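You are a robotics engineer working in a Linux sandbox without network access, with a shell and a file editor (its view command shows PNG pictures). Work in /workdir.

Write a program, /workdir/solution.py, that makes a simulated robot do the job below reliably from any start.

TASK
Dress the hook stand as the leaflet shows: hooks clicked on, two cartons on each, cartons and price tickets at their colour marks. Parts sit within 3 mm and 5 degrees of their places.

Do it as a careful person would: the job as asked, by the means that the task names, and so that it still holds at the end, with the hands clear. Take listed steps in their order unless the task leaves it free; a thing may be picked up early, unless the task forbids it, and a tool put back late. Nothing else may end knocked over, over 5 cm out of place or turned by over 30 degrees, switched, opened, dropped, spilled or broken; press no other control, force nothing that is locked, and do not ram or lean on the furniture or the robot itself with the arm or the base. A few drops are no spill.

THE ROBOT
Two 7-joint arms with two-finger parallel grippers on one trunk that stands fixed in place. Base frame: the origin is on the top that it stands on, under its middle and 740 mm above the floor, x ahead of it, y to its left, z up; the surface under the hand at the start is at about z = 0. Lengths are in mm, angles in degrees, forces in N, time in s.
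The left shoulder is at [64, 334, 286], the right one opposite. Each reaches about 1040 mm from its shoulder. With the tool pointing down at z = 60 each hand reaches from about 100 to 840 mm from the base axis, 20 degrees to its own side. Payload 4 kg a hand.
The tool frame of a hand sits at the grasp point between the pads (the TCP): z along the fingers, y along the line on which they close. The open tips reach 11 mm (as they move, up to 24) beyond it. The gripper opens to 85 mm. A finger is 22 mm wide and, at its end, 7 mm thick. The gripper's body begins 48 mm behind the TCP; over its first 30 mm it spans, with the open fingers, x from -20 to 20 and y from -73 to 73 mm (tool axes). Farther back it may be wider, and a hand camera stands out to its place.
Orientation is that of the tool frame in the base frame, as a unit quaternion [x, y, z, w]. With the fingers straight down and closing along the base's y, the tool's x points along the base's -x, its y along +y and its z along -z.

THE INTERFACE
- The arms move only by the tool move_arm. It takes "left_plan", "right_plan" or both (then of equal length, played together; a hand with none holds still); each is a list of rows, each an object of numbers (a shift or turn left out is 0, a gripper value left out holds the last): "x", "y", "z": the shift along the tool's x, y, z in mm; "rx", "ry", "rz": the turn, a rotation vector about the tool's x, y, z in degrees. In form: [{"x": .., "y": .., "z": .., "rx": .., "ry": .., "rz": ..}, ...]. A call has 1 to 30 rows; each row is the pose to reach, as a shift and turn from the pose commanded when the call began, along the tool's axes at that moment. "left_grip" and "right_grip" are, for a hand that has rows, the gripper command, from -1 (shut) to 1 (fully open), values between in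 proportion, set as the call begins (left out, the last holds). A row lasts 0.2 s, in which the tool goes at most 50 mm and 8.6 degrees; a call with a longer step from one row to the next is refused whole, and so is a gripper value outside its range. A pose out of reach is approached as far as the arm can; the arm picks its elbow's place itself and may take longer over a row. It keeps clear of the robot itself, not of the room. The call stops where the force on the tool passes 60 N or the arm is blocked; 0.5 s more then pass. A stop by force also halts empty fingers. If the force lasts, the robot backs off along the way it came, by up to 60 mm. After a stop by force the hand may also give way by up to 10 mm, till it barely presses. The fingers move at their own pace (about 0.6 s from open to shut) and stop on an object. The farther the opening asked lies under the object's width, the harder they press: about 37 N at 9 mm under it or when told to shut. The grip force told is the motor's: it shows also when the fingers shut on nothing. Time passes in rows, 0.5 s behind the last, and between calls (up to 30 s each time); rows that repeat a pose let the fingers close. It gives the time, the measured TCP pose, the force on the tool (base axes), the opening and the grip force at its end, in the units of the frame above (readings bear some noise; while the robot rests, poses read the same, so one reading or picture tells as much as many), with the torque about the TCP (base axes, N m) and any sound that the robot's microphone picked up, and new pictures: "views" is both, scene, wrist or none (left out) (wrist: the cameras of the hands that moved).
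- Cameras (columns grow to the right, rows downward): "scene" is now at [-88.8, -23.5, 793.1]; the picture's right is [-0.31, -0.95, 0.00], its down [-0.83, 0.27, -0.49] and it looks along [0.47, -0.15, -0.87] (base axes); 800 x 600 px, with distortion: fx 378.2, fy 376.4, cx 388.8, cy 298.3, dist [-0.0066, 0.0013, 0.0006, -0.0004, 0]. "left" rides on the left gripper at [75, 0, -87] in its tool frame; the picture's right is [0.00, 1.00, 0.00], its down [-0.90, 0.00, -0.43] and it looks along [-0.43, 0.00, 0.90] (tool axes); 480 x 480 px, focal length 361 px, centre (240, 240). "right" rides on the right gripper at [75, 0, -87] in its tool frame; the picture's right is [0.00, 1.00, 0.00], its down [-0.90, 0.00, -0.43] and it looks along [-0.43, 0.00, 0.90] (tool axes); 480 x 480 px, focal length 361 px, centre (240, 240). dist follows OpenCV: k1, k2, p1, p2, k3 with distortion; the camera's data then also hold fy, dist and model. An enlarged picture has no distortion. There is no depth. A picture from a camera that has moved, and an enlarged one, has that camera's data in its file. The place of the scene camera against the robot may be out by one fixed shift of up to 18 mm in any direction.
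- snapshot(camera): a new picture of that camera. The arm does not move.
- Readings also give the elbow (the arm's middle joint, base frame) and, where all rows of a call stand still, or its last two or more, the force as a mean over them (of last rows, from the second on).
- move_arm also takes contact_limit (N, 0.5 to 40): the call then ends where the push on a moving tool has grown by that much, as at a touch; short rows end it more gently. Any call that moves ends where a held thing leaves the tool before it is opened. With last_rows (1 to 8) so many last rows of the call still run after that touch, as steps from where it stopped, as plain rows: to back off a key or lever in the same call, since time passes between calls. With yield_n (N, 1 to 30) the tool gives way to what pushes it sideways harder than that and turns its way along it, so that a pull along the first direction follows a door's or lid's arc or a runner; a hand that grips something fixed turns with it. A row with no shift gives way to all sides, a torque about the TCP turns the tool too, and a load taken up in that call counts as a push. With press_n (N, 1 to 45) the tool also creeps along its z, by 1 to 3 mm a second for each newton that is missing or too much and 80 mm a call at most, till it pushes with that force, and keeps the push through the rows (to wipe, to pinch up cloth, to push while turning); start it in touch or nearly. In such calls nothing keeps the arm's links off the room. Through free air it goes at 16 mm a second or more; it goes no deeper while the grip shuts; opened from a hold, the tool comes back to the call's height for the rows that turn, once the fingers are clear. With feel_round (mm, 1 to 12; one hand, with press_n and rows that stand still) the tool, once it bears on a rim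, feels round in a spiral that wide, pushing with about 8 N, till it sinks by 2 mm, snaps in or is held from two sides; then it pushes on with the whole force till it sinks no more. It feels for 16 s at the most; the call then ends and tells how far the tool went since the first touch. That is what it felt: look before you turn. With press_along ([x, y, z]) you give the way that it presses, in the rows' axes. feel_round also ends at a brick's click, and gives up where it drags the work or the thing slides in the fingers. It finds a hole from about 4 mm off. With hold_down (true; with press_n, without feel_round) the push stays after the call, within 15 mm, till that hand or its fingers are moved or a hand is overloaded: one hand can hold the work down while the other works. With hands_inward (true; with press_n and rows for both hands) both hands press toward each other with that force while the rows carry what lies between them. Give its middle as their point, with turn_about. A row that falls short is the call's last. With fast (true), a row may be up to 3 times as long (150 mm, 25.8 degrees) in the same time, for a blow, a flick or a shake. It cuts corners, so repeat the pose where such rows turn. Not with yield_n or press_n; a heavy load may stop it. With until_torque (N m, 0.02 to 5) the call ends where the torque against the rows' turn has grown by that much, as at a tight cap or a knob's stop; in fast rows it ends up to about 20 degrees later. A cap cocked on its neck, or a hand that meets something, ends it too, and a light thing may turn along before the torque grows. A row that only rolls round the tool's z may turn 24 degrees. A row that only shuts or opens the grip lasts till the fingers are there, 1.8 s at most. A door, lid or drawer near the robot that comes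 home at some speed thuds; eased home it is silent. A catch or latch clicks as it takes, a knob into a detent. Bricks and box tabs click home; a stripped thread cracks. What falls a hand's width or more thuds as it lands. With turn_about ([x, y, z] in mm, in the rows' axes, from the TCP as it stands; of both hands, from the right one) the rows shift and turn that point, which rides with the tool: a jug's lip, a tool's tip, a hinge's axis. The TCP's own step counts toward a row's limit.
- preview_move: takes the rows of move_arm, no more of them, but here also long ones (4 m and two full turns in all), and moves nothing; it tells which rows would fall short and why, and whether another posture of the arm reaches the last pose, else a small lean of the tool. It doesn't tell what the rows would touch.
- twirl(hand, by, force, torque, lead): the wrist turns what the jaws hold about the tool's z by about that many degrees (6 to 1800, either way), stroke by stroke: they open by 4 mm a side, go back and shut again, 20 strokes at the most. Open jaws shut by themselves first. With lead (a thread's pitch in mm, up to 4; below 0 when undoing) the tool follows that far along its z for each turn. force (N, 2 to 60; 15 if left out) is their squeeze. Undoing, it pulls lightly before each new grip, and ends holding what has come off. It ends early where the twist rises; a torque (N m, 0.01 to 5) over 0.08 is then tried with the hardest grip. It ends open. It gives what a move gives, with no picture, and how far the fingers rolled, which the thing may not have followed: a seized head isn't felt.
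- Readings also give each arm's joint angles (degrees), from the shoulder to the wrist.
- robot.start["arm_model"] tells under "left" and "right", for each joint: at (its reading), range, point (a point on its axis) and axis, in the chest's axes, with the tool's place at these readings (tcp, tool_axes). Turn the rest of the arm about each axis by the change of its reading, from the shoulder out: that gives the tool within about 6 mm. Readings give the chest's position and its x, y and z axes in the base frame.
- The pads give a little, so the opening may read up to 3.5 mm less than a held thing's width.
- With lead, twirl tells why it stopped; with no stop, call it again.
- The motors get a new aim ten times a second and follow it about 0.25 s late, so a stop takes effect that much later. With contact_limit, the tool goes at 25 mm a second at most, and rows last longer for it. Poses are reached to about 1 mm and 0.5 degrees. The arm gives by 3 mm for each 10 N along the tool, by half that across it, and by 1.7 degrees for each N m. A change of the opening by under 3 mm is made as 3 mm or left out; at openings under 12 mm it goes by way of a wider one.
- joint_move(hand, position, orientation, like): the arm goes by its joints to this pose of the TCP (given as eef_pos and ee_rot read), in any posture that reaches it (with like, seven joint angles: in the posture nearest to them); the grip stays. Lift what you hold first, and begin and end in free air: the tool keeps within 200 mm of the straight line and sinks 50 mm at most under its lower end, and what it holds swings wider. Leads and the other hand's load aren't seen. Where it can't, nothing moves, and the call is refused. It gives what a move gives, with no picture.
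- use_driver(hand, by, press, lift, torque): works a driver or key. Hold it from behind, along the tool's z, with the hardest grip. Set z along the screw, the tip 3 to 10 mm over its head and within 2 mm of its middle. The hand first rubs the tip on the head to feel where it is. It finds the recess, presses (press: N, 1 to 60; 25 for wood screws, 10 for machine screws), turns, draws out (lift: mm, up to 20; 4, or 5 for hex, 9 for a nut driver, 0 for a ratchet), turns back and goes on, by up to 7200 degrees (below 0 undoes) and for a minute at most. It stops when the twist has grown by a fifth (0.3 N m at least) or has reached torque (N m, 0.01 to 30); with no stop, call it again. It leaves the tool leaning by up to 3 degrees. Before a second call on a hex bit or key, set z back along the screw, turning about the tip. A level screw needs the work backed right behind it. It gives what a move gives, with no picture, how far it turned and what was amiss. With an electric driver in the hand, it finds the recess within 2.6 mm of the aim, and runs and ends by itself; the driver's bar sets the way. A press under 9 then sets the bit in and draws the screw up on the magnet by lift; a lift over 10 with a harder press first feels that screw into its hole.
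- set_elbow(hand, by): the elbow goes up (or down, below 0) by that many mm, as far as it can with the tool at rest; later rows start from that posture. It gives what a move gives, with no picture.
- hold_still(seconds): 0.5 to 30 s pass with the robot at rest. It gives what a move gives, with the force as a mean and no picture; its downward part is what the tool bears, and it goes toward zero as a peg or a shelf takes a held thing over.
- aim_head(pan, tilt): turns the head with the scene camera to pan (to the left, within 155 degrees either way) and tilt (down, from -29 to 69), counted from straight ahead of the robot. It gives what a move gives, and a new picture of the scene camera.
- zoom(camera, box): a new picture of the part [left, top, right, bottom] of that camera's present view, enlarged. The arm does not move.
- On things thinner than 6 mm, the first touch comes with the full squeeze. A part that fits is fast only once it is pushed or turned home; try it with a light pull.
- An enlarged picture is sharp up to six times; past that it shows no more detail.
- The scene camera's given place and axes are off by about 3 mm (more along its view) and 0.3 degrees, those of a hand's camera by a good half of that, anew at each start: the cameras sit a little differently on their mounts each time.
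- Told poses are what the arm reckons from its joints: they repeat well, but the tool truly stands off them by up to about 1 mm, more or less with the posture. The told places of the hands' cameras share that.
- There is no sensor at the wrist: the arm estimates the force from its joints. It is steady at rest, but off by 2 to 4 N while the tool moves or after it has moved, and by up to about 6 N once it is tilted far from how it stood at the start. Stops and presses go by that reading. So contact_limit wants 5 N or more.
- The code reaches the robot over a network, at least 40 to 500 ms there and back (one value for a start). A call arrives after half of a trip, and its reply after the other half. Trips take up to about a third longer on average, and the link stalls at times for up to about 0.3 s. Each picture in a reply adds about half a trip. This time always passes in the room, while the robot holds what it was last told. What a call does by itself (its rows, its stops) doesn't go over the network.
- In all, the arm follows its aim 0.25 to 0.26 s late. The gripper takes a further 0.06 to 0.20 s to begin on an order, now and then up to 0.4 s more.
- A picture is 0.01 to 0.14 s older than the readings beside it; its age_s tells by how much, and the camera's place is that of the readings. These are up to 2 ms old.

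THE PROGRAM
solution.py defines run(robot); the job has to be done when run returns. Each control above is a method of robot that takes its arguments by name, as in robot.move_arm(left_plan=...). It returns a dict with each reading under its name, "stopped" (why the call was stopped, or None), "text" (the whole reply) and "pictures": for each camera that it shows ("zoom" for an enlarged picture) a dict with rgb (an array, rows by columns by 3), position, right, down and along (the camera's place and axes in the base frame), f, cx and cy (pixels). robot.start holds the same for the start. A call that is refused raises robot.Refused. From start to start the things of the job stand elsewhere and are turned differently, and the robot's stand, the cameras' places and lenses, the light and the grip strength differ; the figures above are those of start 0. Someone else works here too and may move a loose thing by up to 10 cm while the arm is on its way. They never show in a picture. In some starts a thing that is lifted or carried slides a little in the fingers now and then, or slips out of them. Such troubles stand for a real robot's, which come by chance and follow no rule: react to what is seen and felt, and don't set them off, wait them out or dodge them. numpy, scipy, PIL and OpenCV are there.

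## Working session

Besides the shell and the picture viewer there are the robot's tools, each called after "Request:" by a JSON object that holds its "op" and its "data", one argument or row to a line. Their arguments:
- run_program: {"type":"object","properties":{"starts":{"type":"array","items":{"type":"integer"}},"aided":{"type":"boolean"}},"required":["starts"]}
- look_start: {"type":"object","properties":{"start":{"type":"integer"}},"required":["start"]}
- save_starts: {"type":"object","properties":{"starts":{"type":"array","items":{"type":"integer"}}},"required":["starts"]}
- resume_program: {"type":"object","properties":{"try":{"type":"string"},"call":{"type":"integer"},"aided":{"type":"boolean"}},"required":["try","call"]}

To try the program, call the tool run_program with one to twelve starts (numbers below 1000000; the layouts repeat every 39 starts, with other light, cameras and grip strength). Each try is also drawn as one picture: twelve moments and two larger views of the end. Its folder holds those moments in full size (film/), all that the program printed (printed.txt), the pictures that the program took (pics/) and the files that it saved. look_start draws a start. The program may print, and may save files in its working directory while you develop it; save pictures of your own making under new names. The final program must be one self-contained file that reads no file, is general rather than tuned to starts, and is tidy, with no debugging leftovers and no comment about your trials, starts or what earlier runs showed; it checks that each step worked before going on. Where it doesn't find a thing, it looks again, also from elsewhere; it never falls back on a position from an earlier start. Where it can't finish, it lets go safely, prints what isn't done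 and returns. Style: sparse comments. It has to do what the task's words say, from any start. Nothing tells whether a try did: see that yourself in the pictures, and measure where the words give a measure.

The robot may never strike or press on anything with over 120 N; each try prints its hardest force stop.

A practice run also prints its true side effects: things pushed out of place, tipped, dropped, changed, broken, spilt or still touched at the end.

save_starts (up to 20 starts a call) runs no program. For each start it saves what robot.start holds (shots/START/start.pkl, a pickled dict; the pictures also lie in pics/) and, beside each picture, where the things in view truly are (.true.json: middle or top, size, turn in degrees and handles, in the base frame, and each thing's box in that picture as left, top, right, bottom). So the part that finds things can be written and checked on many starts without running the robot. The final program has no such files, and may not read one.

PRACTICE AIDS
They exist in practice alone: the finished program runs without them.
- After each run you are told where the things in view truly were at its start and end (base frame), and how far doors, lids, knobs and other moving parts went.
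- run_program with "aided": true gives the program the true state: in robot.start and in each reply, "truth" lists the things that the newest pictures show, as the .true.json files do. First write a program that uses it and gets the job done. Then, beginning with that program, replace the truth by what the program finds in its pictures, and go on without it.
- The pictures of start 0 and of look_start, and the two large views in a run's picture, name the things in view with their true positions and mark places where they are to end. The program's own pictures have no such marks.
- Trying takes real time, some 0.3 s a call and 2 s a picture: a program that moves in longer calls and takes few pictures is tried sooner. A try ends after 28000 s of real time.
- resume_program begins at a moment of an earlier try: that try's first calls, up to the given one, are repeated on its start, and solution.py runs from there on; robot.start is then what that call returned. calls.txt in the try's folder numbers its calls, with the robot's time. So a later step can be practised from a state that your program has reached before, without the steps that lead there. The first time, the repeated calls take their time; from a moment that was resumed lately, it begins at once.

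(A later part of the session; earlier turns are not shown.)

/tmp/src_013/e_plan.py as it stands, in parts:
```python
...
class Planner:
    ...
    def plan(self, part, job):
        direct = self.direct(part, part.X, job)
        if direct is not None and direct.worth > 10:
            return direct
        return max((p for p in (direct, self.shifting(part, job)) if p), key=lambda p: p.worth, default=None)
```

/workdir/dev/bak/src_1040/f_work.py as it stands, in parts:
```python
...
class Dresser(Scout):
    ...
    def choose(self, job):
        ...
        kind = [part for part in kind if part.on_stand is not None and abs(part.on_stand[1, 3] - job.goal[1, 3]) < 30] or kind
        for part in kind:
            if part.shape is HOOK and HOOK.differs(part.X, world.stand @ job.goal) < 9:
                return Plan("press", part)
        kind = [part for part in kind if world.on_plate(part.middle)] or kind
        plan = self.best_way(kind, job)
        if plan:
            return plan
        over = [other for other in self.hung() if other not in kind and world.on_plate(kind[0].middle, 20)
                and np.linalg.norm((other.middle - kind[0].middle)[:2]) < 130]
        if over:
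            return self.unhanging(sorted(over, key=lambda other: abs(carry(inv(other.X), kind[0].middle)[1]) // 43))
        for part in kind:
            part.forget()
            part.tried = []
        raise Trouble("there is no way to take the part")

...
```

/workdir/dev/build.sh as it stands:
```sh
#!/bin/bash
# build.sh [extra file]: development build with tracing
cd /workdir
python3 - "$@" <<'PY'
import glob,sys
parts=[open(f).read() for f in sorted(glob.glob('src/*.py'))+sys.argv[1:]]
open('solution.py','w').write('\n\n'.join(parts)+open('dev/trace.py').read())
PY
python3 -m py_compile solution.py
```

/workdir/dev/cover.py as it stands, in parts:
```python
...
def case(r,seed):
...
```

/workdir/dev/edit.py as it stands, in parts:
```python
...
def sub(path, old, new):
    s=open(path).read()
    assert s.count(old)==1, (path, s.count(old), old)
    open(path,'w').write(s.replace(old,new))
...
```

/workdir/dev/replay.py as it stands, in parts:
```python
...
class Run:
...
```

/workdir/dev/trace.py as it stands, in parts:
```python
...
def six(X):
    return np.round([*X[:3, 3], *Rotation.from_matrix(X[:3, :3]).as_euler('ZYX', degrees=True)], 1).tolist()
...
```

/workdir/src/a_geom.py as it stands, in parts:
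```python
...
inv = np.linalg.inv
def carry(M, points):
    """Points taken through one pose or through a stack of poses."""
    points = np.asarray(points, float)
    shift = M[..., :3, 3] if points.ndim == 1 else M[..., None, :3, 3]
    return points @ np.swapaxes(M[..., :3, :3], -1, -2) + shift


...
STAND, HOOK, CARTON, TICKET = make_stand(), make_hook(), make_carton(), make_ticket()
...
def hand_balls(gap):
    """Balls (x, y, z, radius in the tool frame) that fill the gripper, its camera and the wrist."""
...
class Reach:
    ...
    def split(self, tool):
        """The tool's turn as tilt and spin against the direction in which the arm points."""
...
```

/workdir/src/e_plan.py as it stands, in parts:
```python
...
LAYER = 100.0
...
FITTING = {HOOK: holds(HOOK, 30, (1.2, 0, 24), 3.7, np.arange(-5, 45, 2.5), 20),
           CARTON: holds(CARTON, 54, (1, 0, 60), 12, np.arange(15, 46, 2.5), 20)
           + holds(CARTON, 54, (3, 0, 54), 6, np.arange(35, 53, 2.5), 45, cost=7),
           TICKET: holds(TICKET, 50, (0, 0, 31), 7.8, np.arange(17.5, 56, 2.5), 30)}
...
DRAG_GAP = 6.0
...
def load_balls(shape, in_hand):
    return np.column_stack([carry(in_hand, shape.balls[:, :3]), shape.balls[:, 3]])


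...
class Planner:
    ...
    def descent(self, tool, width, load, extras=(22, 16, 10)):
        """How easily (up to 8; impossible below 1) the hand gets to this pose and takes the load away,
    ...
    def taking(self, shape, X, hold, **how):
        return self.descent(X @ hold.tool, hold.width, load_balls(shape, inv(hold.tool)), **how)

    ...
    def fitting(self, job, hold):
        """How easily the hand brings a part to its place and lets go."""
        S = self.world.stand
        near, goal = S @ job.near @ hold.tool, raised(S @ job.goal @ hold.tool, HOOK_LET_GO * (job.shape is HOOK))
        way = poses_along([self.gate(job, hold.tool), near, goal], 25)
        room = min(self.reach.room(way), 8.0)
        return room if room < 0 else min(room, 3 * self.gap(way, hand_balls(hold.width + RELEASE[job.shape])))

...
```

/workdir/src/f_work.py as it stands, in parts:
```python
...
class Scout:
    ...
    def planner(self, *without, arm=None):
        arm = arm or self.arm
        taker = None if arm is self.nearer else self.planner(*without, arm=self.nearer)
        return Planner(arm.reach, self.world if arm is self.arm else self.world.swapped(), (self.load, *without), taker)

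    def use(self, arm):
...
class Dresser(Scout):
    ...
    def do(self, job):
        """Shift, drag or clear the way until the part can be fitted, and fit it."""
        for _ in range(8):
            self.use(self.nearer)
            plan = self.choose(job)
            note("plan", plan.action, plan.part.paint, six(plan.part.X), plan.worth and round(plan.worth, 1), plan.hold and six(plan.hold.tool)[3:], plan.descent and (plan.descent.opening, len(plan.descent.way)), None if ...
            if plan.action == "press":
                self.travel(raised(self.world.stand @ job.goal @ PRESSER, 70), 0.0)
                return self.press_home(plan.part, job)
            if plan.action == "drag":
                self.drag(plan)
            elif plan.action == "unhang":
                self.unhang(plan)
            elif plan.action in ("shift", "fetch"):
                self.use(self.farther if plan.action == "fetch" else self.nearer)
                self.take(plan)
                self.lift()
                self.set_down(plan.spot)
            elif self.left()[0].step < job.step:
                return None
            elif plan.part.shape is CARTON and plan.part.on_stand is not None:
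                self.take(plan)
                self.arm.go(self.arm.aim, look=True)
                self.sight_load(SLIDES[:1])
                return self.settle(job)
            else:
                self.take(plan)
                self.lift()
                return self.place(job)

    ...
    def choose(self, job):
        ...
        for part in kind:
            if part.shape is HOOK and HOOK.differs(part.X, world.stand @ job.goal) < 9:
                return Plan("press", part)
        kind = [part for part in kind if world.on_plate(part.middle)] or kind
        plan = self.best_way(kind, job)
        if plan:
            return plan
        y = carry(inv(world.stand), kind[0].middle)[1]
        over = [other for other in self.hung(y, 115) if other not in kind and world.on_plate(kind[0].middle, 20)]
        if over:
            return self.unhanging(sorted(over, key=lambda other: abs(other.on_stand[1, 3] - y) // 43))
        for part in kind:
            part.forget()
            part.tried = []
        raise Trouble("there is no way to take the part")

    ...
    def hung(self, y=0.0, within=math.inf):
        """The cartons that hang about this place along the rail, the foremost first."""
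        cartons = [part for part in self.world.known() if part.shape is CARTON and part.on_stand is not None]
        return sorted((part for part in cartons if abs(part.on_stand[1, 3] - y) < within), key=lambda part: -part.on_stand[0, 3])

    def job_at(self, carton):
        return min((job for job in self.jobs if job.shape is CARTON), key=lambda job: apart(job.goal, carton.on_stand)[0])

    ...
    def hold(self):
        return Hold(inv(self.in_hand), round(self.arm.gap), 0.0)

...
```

```bash
cd /workdir && cat src/e_plan.py; cat dev/cover.py
```

```text
# ---------------------------------------------------------------- planning

Hold = namedtuple("Hold", "tool width cost")
Job = namedtuple("Job", "name step shape paint goal near")
Descent = namedtuple("Descent", "ease opening way")
Plan = namedtuple("Plan", "action part worth X hold descent spot", defaults=[None] * 5)
LAYER = 100.0
RELEASE = {HOOK: 12.0, CARTON: 9.0, TICKET: 9.0}
HOOK_LET_GO = 12.0
ARCS = sorted(itertools.product((0, 30, 70, 120, 180, 260), (0, 60, -60, 130, -130, 220, -220), (3.0, 0.4)),
              key=lambda arc: arc[0] + 0.4 * abs(arc[1]) - 15 * arc[2])


def holds(shape, width, centre, depth, leans, best=None, turn=0.0, cost=0.0, about=np.eye(4)):
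    """Tool poses in a part's frame with the tips `depth` beyond the centre and the camera on either side."""
    balls, found = hand_balls(width + 6), []
    for lean, back in itertools.product(leans, (0, 1)):
        tool = about @ pose(*centre, yaw=turn, pitch=lean, roll=180) @ pose(z=depth - tip_reach(width), yaw=180 * back)
        if shape.solid.clearance(carry(tool, balls[:, :3]), balls[:, 3]) > 1:
            found.append(Hold(tool, width, cost if best is None else cost + abs(lean - best) / 5 + 4 * back))
    return found


def flat_holds(leans, best=None, width=50, roll=0):
    """For a ticket that lies on its face: the fingers' lower corners reach down to what it lies on."""
    found = []
    for lean in leans:
        sine, cosine = math.sin(math.radians(lean)), math.cos(math.radians(lean))
        z = np.clip(17 * cosine / 0.6, -14, 14) - 11 * sine * np.clip(cosine / 0.6, -1, 1)
        found += holds(TICKET, width, (11 * abs(cosine) - 1.7, 0, z), 0, [lean], best, cost=6, about=pose(z=19, roll=roll))
    return found


def loop_holds(s):
    """For a hook with no room round its clip: by the loop, as it lies on the table, faces up or stands on edge."""
    found = holds(HOOK, 20, carry(LOOP, (s, 0, 0)), 5, np.arange(120, 241, 10), cost=2)
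    for lean in (25, 32, 39, 46, -25, -32):
        centre = carry(LOOP, (s, 0, 11 * abs(math.sin(math.radians(lean))) - WIRE))
        found += holds(HOOK, 20, centre, 0, [lean - WIRE_SLOPE], cost=2)
    for roll in (90, -90):
        found += holds(HOOK, 2 * WIRE, (0, 0, 0), 4, np.arange(-45, 46, 15), cost=4, about=LOOP @ pose(s, roll=roll))
    return found


def clip_holds():
    """Across each of the clip's three widths, from all round; and by its corners, to turn it over."""
    found = holds(HOOK, 30, (0, 0, 20), 4, ROUND) + holds(HOOK, 14.3, (0, 0, 22), 4, ROUND, turn=90)
    found += holds(HOOK, 28, (0, 0, 0), 3, ROUND, about=pose(z=14, roll=90))
    found += holds(HOOK, 30, (5, 0, 22), 0, np.arange(36, 73, 4), cost=2)
    found += holds(HOOK, 30, (5, 0, 14), 0, np.arange(112, 145, 4), cost=2)
    for side in (1, -1):
        found += holds(HOOK, 14.3, (0, 12 * side, 21), 0, side * np.arange(116, 141, 4), turn=90, cost=4)
    return found


ROUND = np.arange(-180, 180, 4.0)
FITTING = {HOOK: holds(HOOK, 30, (1.2, 0, 24), 3.7, np.arange(-5, 45, 2.5), 20),
           CARTON: holds(CARTON, 54, (1, 0, 60), 12, np.arange(15, 46, 2.5), 20)
           + holds(CARTON, 54, (3, 0, 54), 6, np.arange(35, 53, 2.5), 45, cost=7),
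           TICKET: holds(TICKET, 50, (0, 0, 31), 7.8, np.arange(17.5, 56, 2.5), 30)}
FLAT = flat_holds(np.arange(35, 56, 2.5), 47.5)
ANY = {HOOK: clip_holds() + loop_holds(35) + loop_holds(55),
       CARTON: [*holds(CARTON, 54, (0, 0, 58), 12, ROUND), *holds(CARTON, 54, (0, 0, 50), 1, ROUND),
                *holds(CARTON, 22, (0, 0, 56), 12, ROUND, turn=90)],
       TICKET: [*holds(TICKET, 50, (0, 0, 31), 7.8, ROUND), *holds(TICKET, 50, (0, 0, 7), 7.8, ROUND, cost=4),
                *(hold for y in (-14, 0, 14) for hold in holds(TICKET, 3, (0, y, 32), 8, ROUND, turn=90))]}
ANY_FLAT = flat_holds(np.arange(40, 141, 5)) + flat_holds(np.arange(40, 141, 5), width=38, roll=90)
DRAG_GAP = 6.0


def any_holds(shape, X):
    return [hold for hold in (ANY_FLAT if lies_flat(shape, X) else ANY[shape]) if (X @ hold.tool)[2, 2] < -0.3]


def presses(shape, X, front):
    """Holds in which the finger tips merely bear on top of a part, at its middle or toward its near edge."""
    middle, solid, balls = carry(X, shape.middle), Boxes(shape.solid.at(X)), hand_balls(DRAG_GAP)
    spots = middle + [(x, y, 0) for x, y in itertools.product(range(-51, 52, 3), repeat=2)]
    tops = np.array([solid.heights(spots + shift) for shift in ((0, 0, 0), (3, 0, 0), (-3, 0, 0), (0, 3, 0), (0, -3, 0))])
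    spots[:, 2] = tops[0]
    spots = spots[tops.min(0) > tops.max(0).clip(0) - 2.5]
    for out, side in itertools.product((0, 12, 25, 200) if len(spots) else (), front + np.arange(0, 360, 15)):
        spot = spots[np.linalg.norm((spots - pose(*middle, side)[:3] @ (out, 0, 0, 1))[:, :2], axis=1).argmin()]
        for lean, back in itertools.product((10, 25, 35, 45, 50, 55), (0, 180)):
            tool = pose(*spot, side, lean, 180) @ pose(-10.5, 0, -tip_reach(DRAG_GAP), back)
            if solid.clearance(carry(tool, balls[:, :3]), balls[:, 3]) > -2:
                yield Hold(inv(X) @ tool, 0.0, 0.0)


def hanging(x, y):
    """A carton that hangs by its eye this far out on a seated hook."""
    top = carry(LOOP, (0, 0, WIRE))[2] + (x - LOOP[0, 3]) * math.tan(math.radians(WIRE_SLOPE))
    return pose(x, y, HOOK_SEAT + top - EYE_TOP)


def jobs_for(colours):
    """The leaflet's steps: each part's goal on the stand, and the pose from which it is fitted."""
    stations = list(zip(STATIONS, colours))
    jobs = [Job(f"hook at the {colour} mark", 0, HOOK, "metal", pose(0, y, HOOK_SEAT), pose(0, y, HOOK_SEAT + 35))
            for y, colour in stations]
    for step, x, row in zip((1, 2), CARTON_X, ("back", "front")):
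        jobs += [Job(f"{row} {colour} carton", step, CARTON, colour, hanging(x, y), raised(hanging(HOOK_TIP + 16, y), 3.5))
                 for y, colour in stations]
    return jobs + [Job(f"{colour} ticket", 3, TICKET, colour, pose(SLOT_X, y, PLATE), pose(SLOT_X, y, SLOT_TOP + 9))
                   for y, colour in stations]


def load_balls(shape, in_hand):
    return np.column_stack([carry(in_hand, shape.balls[:, :3]), shape.balls[:, 3]])


def lowest(tools, balls):
    return (carry(tools, balls[:, :3])[..., 2] - balls[:, 3]).min(-1)


def sets_down(hold, rest, steep=0.6):
    """Whether a part so held can be set down on this side."""
    return (rest @ hold.tool)[2, 2] < -steep and lowest(rest @ hold.tool, hand_balls(hold.width)) > -1.5


def awkward(X, rest, take):
    """How poor a hold is for taking a part from X and setting it down on that side."""
    descent, hold = take
    return 7 * max((X @ hold.tool)[2, 2], (rest @ hold.tool)[2, 2]) - descent.ease + hold.cost


def hover(tool, balls, margin=15.0):
    """The tool straight above this pose, clear of the parts on the table."""
    return raised(tool, max(LAYER + margin - lowest(tool, balls), 50))


def poses_along(way, step=15.0):
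    return np.array([way[0], *(M for A, B in zip(way, way[1:]) for M in line(A, B, step))])


class Planner:
    """Finds poses and ways that keep the arm, the hand and its load clear of everything known.
    What this arm sets down is taken on by the arm of the `taker`, if that is another."""

    def __init__(self, reach, world, without=(), taker=None):
        self.reach, self.world, self.without, self.taker = reach, world, without, taker or self
        self.obstacles = Boxes([*world.obstacles(without), TABLE])
        self.tall = Boxes(HEAD_POLE + world.room + world.strangers + STAND.solid.at(world.stand))

    def gap(self, tools, balls):
        tools = np.reshape(tools, (-1, 4, 4))
        return min(self.obstacles.clearance(carry(tools, balls[:, :3]), balls[:, 3]),
                   self.tall.clearance(self.reach.links(tools), 50.0))

    def arc(self, A, B, balls, loaded, options=ARCS):
        """The lowest clear arc from A to B, above all that may stand on the table, also where the hand cuts its corners;
        if that can be, not close round the shoulder, and with a load not near the top's edge."""
        ends = np.array([A, B])
        room = min(2.0, self.reach.room(ends) - 1)
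        floor = min(LAYER + 5, lowest(ends, balls).min() - 3)
        inside = min(120.0, self.world.depth_on_top(ends[:, :3, 3]).min()) - 10 if loaded else -math.inf
        lean = min(-2.0, self.reach.lean(ends) - 4)
        tight = [self.gap(end, balls) - 2 for end in ends]

        def is_clear(poses):
            away = np.linalg.norm(poses[:, None, :3, 3] - ends[:, :3, 3], axis=2)
            return all(self.gap(M, balls) > margin for M, margin in zip(poses, np.minimum(20.0, (tight + 0.1 * away).min(1))))

        best, least = None, math.inf
        for rise, bulge, slope in options:
            way = self.reach.arc(A, B, ends[:, 2, 3].max() + rise, slope, bulge)
            fault = max(lean - self.reach.lean(way), (inside - self.world.depth_on_top(way[:, :3, 3]).min()) / 4, 0.0)
            if fault < least - 2 * (fault > 0) and self.reach.room(way) > room and lowest(way, balls).min() > floor and is_clear(way):
                rows = [A, *paced([A, *way], STRIDE, self.reach), B]
                if is_clear(np.array([between(P, Q, 0.5) for P, Q in zip(rows, rows[2:])])):
                    best, least = way, fault
            if not least:
                break
        return best

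    def route(self, A, B, balls, loaded, came_from, detour=False):
        """One arc from A to B; or else arcs by way of a pose high before the shoulder, or of where the hand came from."""
        stops = [A, B, self.reach.home, came_from, raised(A, 90), raised(B, 90)]
        arc = functools.cache(lambda i, j: self.arc(stops[i], stops[j], balls, loaded))
        for by in [(), (2,), (3,), (4, 5), (3, 2), (4, 2, 5)][detour:]:
            pairs = list(zip((0, *by), (*by, 1)))
            if (all(self.gap(stops[i], balls) > 10 and (i == 3 or self.reach.room(stops[i]) > 0) for i in by)
                    and all(arc(*pair) is not None for pair in pairs)):
                return [arc(*pair) for pair in pairs]
        return self.feel_out(A, B, balls, loaded)

    def feel_out(self, A, B, balls, loaded):
        """Grow plain arcs from both ends toward poses picked at random, until they meet."""
        chance, trees = np.random.default_rng(0), ([(A, [])], [(B, [])])
        direct = self.reach.arc(A, B, max(A[2, 3], B[2, 3]), 0.4, 0.0)
        for _ in range(1500):
            stray = chance.uniform((-220, -220, -60, -30, -30, -60), (220, 220, 220, 30, 30, 60)) * chance.uniform(0.2, 1)
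            M = moved(direct[int(chance.beta(0.5, 0.5) * (len(direct) - 1))] @ twist([0, 0, 0, *stray[3:]]), stray[:3])
            if self.reach.room(M) < 2 or self.reach.lean(M) < -10 or lowest(M, balls) < LAYER + 8 or self.gap(M, balls) < 12:
                continue
            for tree in trees:
                for near, arcs in sorted(tree, key=lambda node: np.dot(apart(node[0], M), (1, 3)) + 60 * len(node[1]))[:2]:
                    way = self.arc(near, M, balls, loaded, [(0, 0, 0.4), (0, 0, 3.0)])
                    if way is not None:
                        tree.append((M, [*arcs, np.array([near, *way])]))
                        break
            if trees[0][-1][0] is trees[1][-1][0]:
                return trees[0][-1][1] + [way[::-1] for way in trees[1][-1][1][::-1]]
        raise Trouble("there is no clear way")

    def descent(self, tool, width, load, extras=(22, 16, 10)):
        """How easily (up to 8; impossible below 1) the hand gets to this pose and takes the load away,
        with the opening and the way out: straight up, or first back along the fingers or level, never ending under the rail."""
        best = Descent(-math.inf, 0.0, None)
        snug = min(0.0, self.obstacles.clearance(carry(tool, load[:, :3]), load[:, 3])) - 1.5
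        back, flat = -tool[:3, 2], -unit(tool[:3, 2] * (1, 1, 0))
        overhang = (RAIL_TOP - LAYER) * self.world.on_plate(tool[:3, 3], 60)
        exits = [(0, None), (14, 60 * back), (14, 130 * back), (14, 60 * flat), (14, 120 * flat), (3, 90 * back)]
        for (lift, retreat), extra in itertools.product(exits, extras):
            balls = hand_balls(min(width + extra, FULL_GAP))
            ease = min(self.reach.room(tool) + 1, 8.0)
            ease = min(ease, self.gap(tool, balls)) if ease > 1 else ease
            if ease < -8:
                break
            if ease <= max(best.ease, 0):
                continue
            way = [tool] if retreat is None else [tool, raised(tool, lift), moved(raised(tool, lift), retreat)]
            way.append(hover(way[-1], balls))
            poses = poses_along([*way, raised(way[-1], overhang)])
            ease = min(ease, self.reach.room(poses_along(way)) + 1, self.gap(poses, balls))
            ease *= (0.8 + 0.2 * extra / extras[0]) * (1 if retreat is None else 0.9)
            swept = carry(np.linspace(poses[:-1], poses[1:], 3, endpoint=False), load[:, :3])
            if ease > best.ease and self.obstacles.clearance(swept, load[:, 3]) > snug:
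                best = Descent(ease, width + extra, way)
            if best.ease > 5:
                break
        return best

    def taking(self, shape, X, hold, **how):
        return self.descent(X @ hold.tool, hold.width, load_balls(shape, inv(hold.tool)), **how)

    def pressing(self, X, hold):
        return self.descent(X @ hold.tool, 0.0, hand_balls(0)[:1], (DRAG_GAP,))

    def gate(self, job, tool):
        """The tool above the job's place, with the part clear of the whole stand."""
        return raised(self.world.stand @ job.near @ tool, RAIL_TOP + 25 - job.near[2, 3])

    def fitting(self, job, hold):
        """How easily the hand brings a part to its place and lets go."""
        S = self.world.stand
        near, goal = S @ job.near @ hold.tool, raised(S @ job.goal @ hold.tool, HOOK_LET_GO * (job.shape is HOOK))
        way = poses_along([self.gate(job, hold.tool), near, goal], 25)
        room = min(self.reach.room(way), 8.0)
        return room if room < 0 else min(room, 3 * self.gap(way, hand_balls(hold.width + RELEASE[job.shape])))

    def direct(self, part, X, job):
        """The best hold by which a part that lies at X goes straight to its place."""
        shape, best = part.shape, None
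        for hold in sorted(FLAT if lies_flat(shape, X) else FITTING[shape], key=lambda h: h.cost):
            if best is not None and best.worth > 24 - hold.cost:
                break
            for Y in (X @ twin for twin in shape.twins if part.is_fresh(X @ twin @ hold.tool)):
                descent = self.taking(shape, Y, hold)
                fitting = self.fitting(job, hold) if descent.ease > 2.2 else 0
                worth = 2 * descent.ease + fitting - hold.cost
                if fitting > 2 and (best is None or worth > best.worth):
                    best = Plan("fit", part, worth, Y, hold, descent)
        return best

    def free_spots(self, near):
        """Bare places, well apart and with room round them, the handiest first."""
        world, cells = self.world, GRID[::2, ::2].reshape(-1, 3)
        bare = cv2.erode(world.bare, np.ones((3, 3)))[::2, ::2].ravel() > 0
        out = np.array([np.linalg.norm((cells - arm.reach.shoulder)[:, :2], axis=1) for arm in (self, self.taker)])
        good = bare & (world.depth_on_top(cells) > 100) & (out.min(0) > 250) & (out.mean(0) < 620) & (out.max(0) < 720)
        cells, out, things = cells[good], out[:, good], world.obstacles(self.without)
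        cost = np.linalg.norm(cells - near, axis=1) / 15 + np.abs(out - 420).mean(0) / 8
        cost += np.maximum(self.reach.shoulder[0] - cells[:, 0], 0) / 3
        cost -= [things.clearance(cell[None] + (0, 0, 30), 50.0) for cell in cells]
        spots = []
        for cell in cells[np.argsort(cost)]:
            spots += [cell] * all(np.linalg.norm(cell - spot) > 70 for spot in spots)
        return spots[:20]

    def goes_on(self, part, X, job):
        """Whether a part that lies at X is easily taken to its place, or else turned toward upright."""
        shape = part.shape
        if X[2, 2] > 0.9 or lies_flat(shape, X):
            plan = self.direct(part, X, job)
            return plan is not None and plan.worth > (16 if X[2, 2] > 0.9 else 4)
        better = [rest for rest in shape.rests if rest[2, 2] > X[2, 2] + 0.5]
        return any(self.taking(shape, X, hold).ease > 3.5 for hold in ANY[shape]
                   if (X @ hold.tool)[2, 2] < -0.5 and any(sets_down(hold, rest) for rest in better))

    def parking(self, part, hold, rest, spots, job):
        """Where the part, so held, can be set down on this side; with a job, so that it goes on from there."""
        if not sets_down(hold, rest, 0.4):
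            return None
        places = (pose(*cell, yaw + heading(self.world.stand)) @ rest
                  for cell, yaw in itertools.product(spots, (0, 25, -25, 180, 155, -155, 50, -50, 90, -90, 130, -130)))
        room = (Y for Y in places if self.taking(part.shape, raised(Y, 8), hold, extras=(14,)).ease > 5)
        return next((Y for Y in itertools.islice(room, 30) if not job or self.taker.goes_on(part, Y, job)), None)

    def shifting(self, part, job):
        """A hold by which the part can be set down elsewhere, upright if that can be, and so be taken anew."""
        shape, X = part.shape, part.X
        takes = [(self.taking(shape, X, hold), hold) for hold in any_holds(shape, X) if part.is_fresh(X @ hold.tool)]
        takes = [take for take in takes if take[0].ease > 1]
        spots = self.free_spots(part.middle) if takes else ()
        options = itertools.product((job, None) if job else (None,), shape.rests)
        for onward, rest in sorted(options, key=lambda option: np.clip(round(X[2, 2] - option[1][2, 2]), -1, 1)):
            suited = sorted((take for take in takes if sets_down(take[1], rest)), key=functools.partial(awkward, X, rest))
            for descent, hold in suited[:4]:
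                spot = self.parking(part, hold, rest, spots, onward)
                if spot is not None:
                    cost = (14 if rest[2, 2] > 0.9 else 24) + 10 * (onward is not job)
                    return Plan("shift", part, 2 * descent.ease - cost, X, hold, descent, spot)
        return None

    def room_at(self, tools, balls):
        room = self.reach.room(tools) + 1
        return room - 30 if room < 1 else min(room, self.gap(tools, balls))

    def slides(self, part):
        """Ways over what the part lies on that end with more room for the hand, the best first, each with its gain."""
        world, shape, X, middle = self.world, part.shape, part.X, part.middle
        front, on_plate = heading(world.stand), world.on_plate(middle)
        grips = any_holds(shape, X)[::1 if shape is TICKET else 3]
        snug = min(2.0, self.obstacles.clearance(carry(raised(X, 4), shape.hull), 0.0) - 0.5)

        def room(Y):
            hand = max((self.room_at(Y @ hold.tool, hand_balls(hold.width + 16)) for hold in grips), default=-12)
            return np.clip(hand, -12, 4) + 0.1 * self.obstacles.clearance(carry(Y, shape.middle[None]) + (0, 0, 85), 0.0)

        ways, now = [], room(X)
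        for x, y, turn in itertools.product(range(-90, 91, 15), (0, 25, -25, 55, -55), (0, 25, -25, 50, -50, 75, -75)):
            way = poses_along([X, pose(*middle, front) @ pose(x, y, 0, turn - front) @ moved(X, -middle)], 10)
            end = carry(way[-1], shape.middle)
            if (world.on_plate(end, -10 if on_plate else 10) == on_plate and world.depth_on_top(end) > 50
                    and self.obstacles.clearance(carry(way, shape.hull) + (0, 0, 4), 0.0) > snug):
                ways.append((room(way[-1]) - now - math.hypot(x, y) / 60 - abs(turn) / 40, way))
        return sorted((item for item in ways if item[0] > 0.7), key=lambda item: -item[0])

    def dragging(self, part):
        """A plan to draw a part that can't be gripped away under the finger tips."""
        X, balls = part.X, hand_balls(DRAG_GAP)
        tips = [hold for hold in presses(part.shape, X, heading(self.world.stand))
                if part.is_fresh(X @ hold.tool) and self.room_at(X @ hold.tool, balls) > 1.2]
        for gain, way in self.slides(part)[:80] if tips else ():
            for hold in tips[::1 + len(tips) // 100]:
                if self.room_at(way[-1] @ hold.tool, balls) > 1 and self.room_at(way @ hold.tool, balls) > 1:
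                    there, back = (self.pressing(Y, hold) for Y in (X, way[-1]))
                    if min(there.ease, back.ease) > 0.8:
                        return Plan("drag", part, gain - 60, X, hold, there, way[-1])
        return None
"""cover.py SEED N RUN...: drops parts at random in replayed worlds and follows the planner until it fits them."""
import sys,time,types; sys.path.insert(0,'/workdir/dev')
from replay import *
import warnings; warnings.simplefilter('ignore')
def dresser(W):
    d=Dresser.__new__(Dresser); d.world=W; d.arm=d.nearer=types.SimpleNamespace(reach=W.reach); d.farther=types.SimpleNamespace(reach=W.reach2); d.load=None; d.jobs=jobs_for(W.colours); d.hunt=lambda *a:None
    for p in W.known():
        if p.on_stand is not None and p is not W.load:
            p.job=min((j for j in d.jobs if j.shape is p.shape),key=lambda j:apart(j.goal,p.on_stand)[0])
    return d
def case(r,seed):
    g=np.random.default_rng(seed)
    ns=sorted(r.snap); held=[n for a,n in zip(ns,ns[1:]) if any(p[3] for p in r.snap[n]['parts']) and not any(p[3] for p in r.snap[a]['parts'])]
    n=int(g.choice(held)); W=r.world(n); d=dresser(W); p=W.load
    job=[j for j in d.left() if j.shape is p.shape and j.paint==p.paint]
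    if not job: return None
    if os.environ.get('ONLY') and SH[os.environ['ONLY']] is not p.shape: return None
    job=job[0]; a=p.middle*(1,1,0); b=(W.stand@job.near)[:3,3]*(1,1,0)
    obst=W.obstacles([p])
    for _ in range(200):
        xy=a+(b-a)*np.clip(g.uniform(-.3,1.1),0,1)+g.normal(0,45,3)*(1,1,0)
        yaw=g.uniform(-180,180)
        if os.environ.get('NEAR'):
            x={HOOK:g.normal(20,55),CARTON:g.uniform(25,150),TICKET:g.normal(110,45)}[p.shape]
            xy=carry(W.stand,(x,job.goal[1,3]+g.normal(0,30),0))*(1,1,0)
            if p.shape is CARTON and g.random()<.5: yaw=heading(W.stand)+g.normal(0,8)
        rests=[x for x in p.shape.rests if not (p.shape is TICKET and x[2,2]>.9)]
        if p.shape is HOOK: rests=[rests[i] for i in (0,0,0,1,2,3,4,4)]
        if p.shape is CARTON: rests=[rests[i] for i in (0,0,1,1,1,2)]
        X=pose(*xy,yaw)@rests[g.integers(len(rests))]
        if W.on_plate(carry(X,p.shape.middle)): X=raised(X,PLATE)
        if W.depth_on_top(xy)>25 and obst.clearance(carry(X,p.shape.hull),0.)>-0.3 and obst.clearance(carry(X,p.shape.inner),0.)>0: break
    else: return None
    X=raised(X@pose(*p.shape.middle)@twist([0,0,0,*g.normal(0,.5,3)])@pose(*-p.shape.middle),g.uniform(-1.3,.6))
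    p.X=X; p.on_stand=None; p.job=None; W.load=None
    for q in W.parts:
        if q is not p and q.shape is p.shape and q.paint==p.paint and q.job is None: q.paint='none'
    return n,W,d,p,job
def follow(W,d,p,job):
    acts=[]
    for _ in range(9):
        try: plan=d.choose(job)
        except Trouble as t: return acts+['FAIL '+str(t)]
        acts.append(plan.action+('' if plan.part is p else '*')+f'{plan.worth:.0f}')
        q=plan.part
        if plan.action=='fit': return acts
        if plan.action=='unhang': q.X=q.on_stand=q.job=None; q.paint='none'
        else:
            q.X=raised(plan.spot,np.random.default_rng(len(acts)+int(abs(plan.spot[0,3]))).uniform(-1.3,.6))
            if q.shape is HOOK and q.X[2,2]<-.999: q.X=level(q.X,0)@pose(30)@HOOK.rests[4]
    return acts+['FAIL loop']
if __name__=='__main__':
    seed,N=int(sys.argv[1]),int(sys.argv[2]); runs={k:Run(k) for k in sys.argv[3:]}
    for s in range(seed,seed+N):
        k=list(runs)[s%len(runs)]; c=case(runs[k],s)
        if not c: continue
        n,W,d,p,job=c; X=p.X; t=time.process_time(); acts=follow(W,d,p,job)
        print(s,k,n,job.name,six(inv(W.stand)@X),'edge',round(W.depth_on_top(X[:3,3])),acts,round(time.process_time()-t),flush=True)
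```

```bash
cd /workdir && cat > /tmp/dbg_unhang.py <<'EOF'
import sys; sys.path.insert(0,'/workdir/dev')
from cover import *
import cover
names='037_start58 039_start65 039_start68'.split()
for s,names in ((2003,names),(2015,names),(1001,'039_start70 038_start49 039_start64'.split())):
    runs={k:Run(k) for k in names}
    k=list(runs)[s%len(runs)]
    n,W,d,p,job=case(runs[k],s)
    print(s,k,job.name,six(inv(W.stand)@p.X))
    for _ in range(9):
        print('  hung',[(q.paint,q.on_stand[:2,3].round().tolist()) for q in d.hung()])
        try: plan=d.choose(job)
        except Trouble as t:
            print('  FAIL',t)
            y=carry(inv(W.stand),p.middle)[1]
            for q in d.hung(y,115):
                P=d.planner(q); j=d.job_at(q)
                print('    ',q.paint,q.on_stand[:2,3].round(),'front' if q is d.hung(q.on_stand[1,3],30)[0] else '', max((round(P.taking(q.shape,q.X,h).ease,1),round(P.fitting(j,h),1)) for h in FITTING[CARTON]))
            break
        print('  ',plan.action,plan.part.paint)
        q=plan.part
        if plan.action=='fit': break
        if plan.action=='unhang': q.X=q.on_stand=q.job=None; q.paint='none'
        else: q.X=plan.spot
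EOF
timeout 550 python3 /tmp/dbg_unhang.py
```

```text
2003 039_start68 red ticket [-34.6, 138.7, 13.2, 82.5, -89.1, 99.6]
  hung [('red', [56.0, -130.0]), ('green', [56.0, -44.0]), ('blue', [56.0, 44.0]), ('yellow', [56.0, 129.0]), ('red', [30.0, -129.0]), ('blue', [29.0, 43.0]), ('green', [29.0, -44.0]), ('yellow', [28.0, 129.0])]
   unhang yellow
  hung [('red', [56.0, -130.0]), ('green', [56.0, -44.0]), ('blue', [56.0, 44.0]), ('red', [30.0, -129.0]), ('blue', [29.0, 43.0]), ('green', [29.0, -44.0]), ('yellow', [28.0, 129.0])]
   unhang blue
  hung [('red', [56.0, -130.0]), ('green', [56.0, -44.0]), ('red', [30.0, -129.0]), ('blue', [29.0, 43.0]), ('green', [29.0, -44.0]), ('yellow', [28.0, 129.0])]
  FAIL the carton that is in the way can't be taken off
     blue [29. 43.] front (-inf, 3.6)
     yellow [ 28. 129.] front (-inf, 8.0)
2015 039_start68 red ticket [-9.7, 30.1, 13.3, 9.0, -89.2, 96.8]
  hung [('red', [56.0, -130.0]), ('green', [56.0, -44.0]), ('blue', [56.0, 44.0]), ('yellow', [56.0, 129.0]), ('red', [30.0, -129.0]), ('blue', [29.0, 43.0]), ('green', [29.0, -44.0]), ('yellow', [28.0, 129.0])]
   unhang blue
  hung [('red', [56.0, -130.0]), ('green', [56.0, -44.0]), ('yellow', [56.0, 129.0]), ('red', [30.0, -129.0]), ('blue', [29.0, 43.0]), ('green', [29.0, -44.0]), ('yellow', [28.0, 129.0])]
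   unhang green
  hung [('red', [56.0, -130.0]), ('yellow', [56.0, 129.0]), ('red', [30.0, -129.0]), ('blue', [29.0, 43.0]), ('green', [29.0, -44.0]), ('yellow', [28.0, 129.0])]
  FAIL the carton that is in the way can't be taken off
     blue [29. 43.] front (-inf, 2.2)
     green [ 29. -44.] front (-inf, 2.6)
1001 039_start64 yellow ticket [-36.0, 123.9, 12.9, 64.9, -89.9, 163.6]
  hung [('yellow', [56.0, 129.0]), ('red', [56.0, -129.0]), ('green', [56.0, -43.0]), ('blue', [56.0, 43.0]), ('yellow', [29.0, 129.0]), ('red', [29.0, -129.0]), ('blue', [29.0, 43.0]), ('green', [28.0, -43.0])]
   drag yellow
  hung [('yellow', [56.0, 129.0]), ('red', [56.0, -129.0]), ('green', [56.0, -43.0]), ('blue', [56.0, 43.0]), ('yellow', [29.0, 129.0]), ('red', [29.0, -129.0]), ('blue', [29.0, 43.0]), ('green', [28.0, -43.0])]
   unhang yellow
  hung [('red', [56.0, -129.0]), ('green', [56.0, -43.0]), ('blue', [56.0, 43.0]), ('yellow', [29.0, 129.0]), ('red', [29.0, -129.0]), ('blue', [29.0, 43.0]), ('green', [28.0, -43.0])]
   unhang blue
  hung [('red', [56.0, -129.0]), ('green', [56.0, -43.0]), ('yellow', [29.0, 129.0]), ('red', [29.0, -129.0]), ('blue', [29.0, 43.0]), ('green', [28.0, -43.0])]
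  FAIL the carton that is in the way can't be taken off
     yellow [ 29. 129.] front (-inf, 8.0)
     blue [29. 43.] front (-inf, 1.8)
```

```bash
cd /workdir && cat dev/edit.py && python3 - <<'EOF'
import sys; sys.path.insert(0,'dev')
from edit import *
sub(E,'''    def taking(self, shape, X, hold, **how):
        return self.descent(X @ hold.tool, hold.width, load_balls(shape, inv(hold.tool)), **how)

    def pressing(self, X, hold):
        return self.descent(X @ hold.tool, 0.0, hand_balls(0)[:1], (DRAG_GAP,))
''','''    def taking(self, shape, X, hold, **how):
        """A carton that hangs leaves along its hook, so only the empty hand needs a way to it."""
        hangs = shape is CARTON and carry(X, shape.middle)[2] > LAYER
        return self.descent(X @ hold.tool, hold.width, NO_LOAD if hangs else load_balls(shape, inv(hold.tool)), **how)

    def pressing(self, X, hold):
        return self.descent(X @ hold.tool, 0.0, NO_LOAD, (DRAG_GAP,))
''')
sub(E,'''DRAG_GAP = 6.0
''','''DRAG_GAP = 6.0
NO_LOAD = hand_balls(0)[:1]
''')
EOF
dev/build.sh; timeout 550 python3 /tmp/dbg_unhang.py
```

```text
A,B,C,D,E,F=['/workdir/src/'+n+'.py' for n in ('a_geom','b_sight','c_arm','d_world','e_plan','f_work')]
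def sub(path, old, new):
    s=open(path).read()
    assert s.count(old)==1, (path, s.count(old), old)
    open(path,'w').write(s.replace(old,new))
def cut(path, start, end, new):
    """replace from start up to (not including) end"""
    s=open(path).read()
    assert s.count(start)==1, (path, s.count(start), start)
    i=s.index(start); j=len(s) if end is None else s.index(end,i+len(start))
    open(path,'w').write(s[:i]+new+s[j:])
2003 039_start68 red ticket [-34.6, 138.7, 13.2, 82.5, -89.1, 99.6]
  hung [('red', [56.0, -130.0]), ('green', [56.0, -44.0]), ('blue', [56.0, 44.0]), ('yellow', [56.0, 129.0]), ('red', [30.0, -129.0]), ('blue', [29.0, 43.0]), ('green', [29.0, -44.0]), ('yellow', [28.0, 129.0])]
   unhang yellow
  hung [('red', [56.0, -130.0]), ('green', [56.0, -44.0]), ('blue', [56.0, 44.0]), ('red', [30.0, -129.0]), ('blue', [29.0, 43.0]), ('green', [29.0, -44.0]), ('yellow', [28.0, 129.0])]
   unhang blue
  hung [('red', [56.0, -130.0]), ('green', [56.0, -44.0]), ('red', [30.0, -129.0]), ('blue', [29.0, 43.0]), ('green', [29.0, -44.0]), ('yellow', [28.0, 129.0])]
   unhang yellow
  hung [('red', [56.0, -130.0]), ('green', [56.0, -44.0]), ('red', [30.0, -129.0]), ('blue', [29.0, 43.0]), ('green', [29.0, -44.0])]
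   drag red
  hung [('red', [56.0, -130.0]), ('green', [56.0, -44.0]), ('red', [30.0, -129.0]), ('blue', [29.0, 43.0]), ('green', [29.0, -44.0])]
   shift red
  hung [('red', [56.0, -130.0]), ('green', [56.0, -44.0]), ('red', [30.0, -129.0]), ('blue', [29.0, 43.0]), ('green', [29.0, -44.0])]
   fit red
2015 039_start68 red ticket [-9.7, 30.1, 13.3, 9.0, -89.2, 96.8]
  hung [('red', [56.0, -130.0]), ('green', [56.0, -44.0]), ('blue', [56.0, 44.0]), ('yellow', [56.0, 129.0]), ('red', [30.0, -129.0]), ('blue', [29.0, 43.0]), ('green', [29.0, -44.0]), ('yellow', [28.0, 129.0])]
   unhang blue
  hung [('red', [56.0, -130.0]), ('green', [56.0, -44.0]), ('yellow', [56.0, 129.0]), ('red', [30.0, -129.0]), ('blue', [29.0, 43.0]), ('green', [29.0, -44.0]), ('yellow', [28.0, 129.0])]
   unhang green
  hung [('red', [56.0, -130.0]), ('yellow', [56.0, 129.0]), ('red', [30.0, -129.0]), ('blue', [29.0, 43.0]), ('green', [29.0, -44.0]), ('yellow', [28.0, 129.0])]
  FAIL the carton that is in the way can't be taken off
     blue [29. 43.] front (1.4, 1.1)
     green [ 29. -44.] front (1.1, -1.1)
1001 039_start64 yellow ticket [-36.0, 123.9, 12.9, 64.9, -89.9, 163.6]
  hung [('yellow', [56.0, 129.0]), ('red', [56.0, -129.0]), ('green', [56.0, -43.0]), ('blue', [56.0, 43.0]), ('yellow', [29.0, 129.0]), ('red', [29.0, -129.0]), ('blue', [29.0, 43.0]), ('green', [28.0, -43.0])]
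   drag yellow
  hung [('yellow', [56.0, 129.0]), ('red', [56.0, -129.0]), ('green', [56.0, -43.0]), ('blue', [56.0, 43.0]), ('yellow', [29.0, 129.0]), ('red', [29.0, -129.0]), ('blue', [29.0, 43.0]), ('green', [28.0, -43.0])]
   unhang yellow
  hung [('red', [56.0, -129.0]), ('green', [56.0, -43.0]), ('blue', [56.0, 43.0]), ('yellow', [29.0, 129.0]), ('red', [29.0, -129.0]), ('blue', [29.0, 43.0]), ('green', [28.0, -43.0])]
   unhang blue
  hung [('red', [56.0, -129.0]), ('green', [56.0, -43.0]), ('yellow', [29.0, 129.0]), ('red', [29.0, -129.0]), ('blue', [29.0, 43.0]), ('green', [28.0, -43.0])]
   unhang yellow
  hung [('red', [56.0, -129.0]), ('green', [56.0, -43.0]), ('red', [29.0, -129.0]), ('blue', [29.0, 43.0]), ('green', [28.0, -43.0])]
  FAIL the carton that is in the way can't be taken off
     blue [29. 43.] front (1.4, 1.8)
```

```bash
cd /workdir && python3 - <<'EOF'
import sys; sys.path.insert(0,'dev')
from edit import *
sub(F,'over = [other for other in self.hung(y, 115) if other not in kind','over = [other for other in self.hung() if other not in kind')
sub(F,'''        for _ in range(8):
            self.use(self.nearer)''','''        for _ in range(12):
            self.use(self.nearer)''')
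EOF
dev/build.sh; sed -i 's/range(9)/range(13)/' /tmp/dbg_unhang.py dev/cover.py; timeout 550 python3 /tmp/dbg_unhang.py | grep -v hung
```

```text
2003 039_start68 red ticket [-34.6, 138.7, 13.2, 82.5, -89.1, 99.6]
   unhang yellow
   unhang blue
   unhang yellow
   drag red
   shift red
   fit red
2015 039_start68 red ticket [-9.7, 30.1, 13.3, 9.0, -89.2, 96.8]
   unhang blue
   unhang green
   unhang yellow
   unhang blue
   drag red
   shift red
   fit red
1001 039_start64 yellow ticket [-36.0, 123.9, 12.9, 64.9, -89.9, 163.6]
   drag yellow
   unhang yellow
   unhang blue
   unhang yellow
   unhang green
   unhang blue
   unhang red
   unhang green
   unhang red
  FAIL there is no way to take the partTraceback (most recent call last):
  File "/tmp/dbg_unhang.py", line 12, in <module>
    try: plan=d.choose(job)
              ~~~~~~~~^^^^^
  File "/workdir/src/f_work.py", line 364, in choose
    raise Trouble("there is no way to take the part")
lib.Trouble: there is no way to take the part

During handling of the above exception, another exception occurred:

Traceback (most recent call last):
  File "/tmp/dbg_unhang.py", line 15, in <module>
    y=carry(inv(W.stand),p.middle)[1]
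                         ^^^^^^^^
  File "/workdir/src/d_world.py", line 39, in middle
    return carry(self.X, self.shape.middle)
  File "/workdir/src/a_geom.py", line 50, in carry
    shift = M[..., :3, 3] if points.ndim == 1 else M[..., None, :3, 3]
            ~^^^^^^^^^^^^
TypeError: 'NoneType' object is not subscriptable
```

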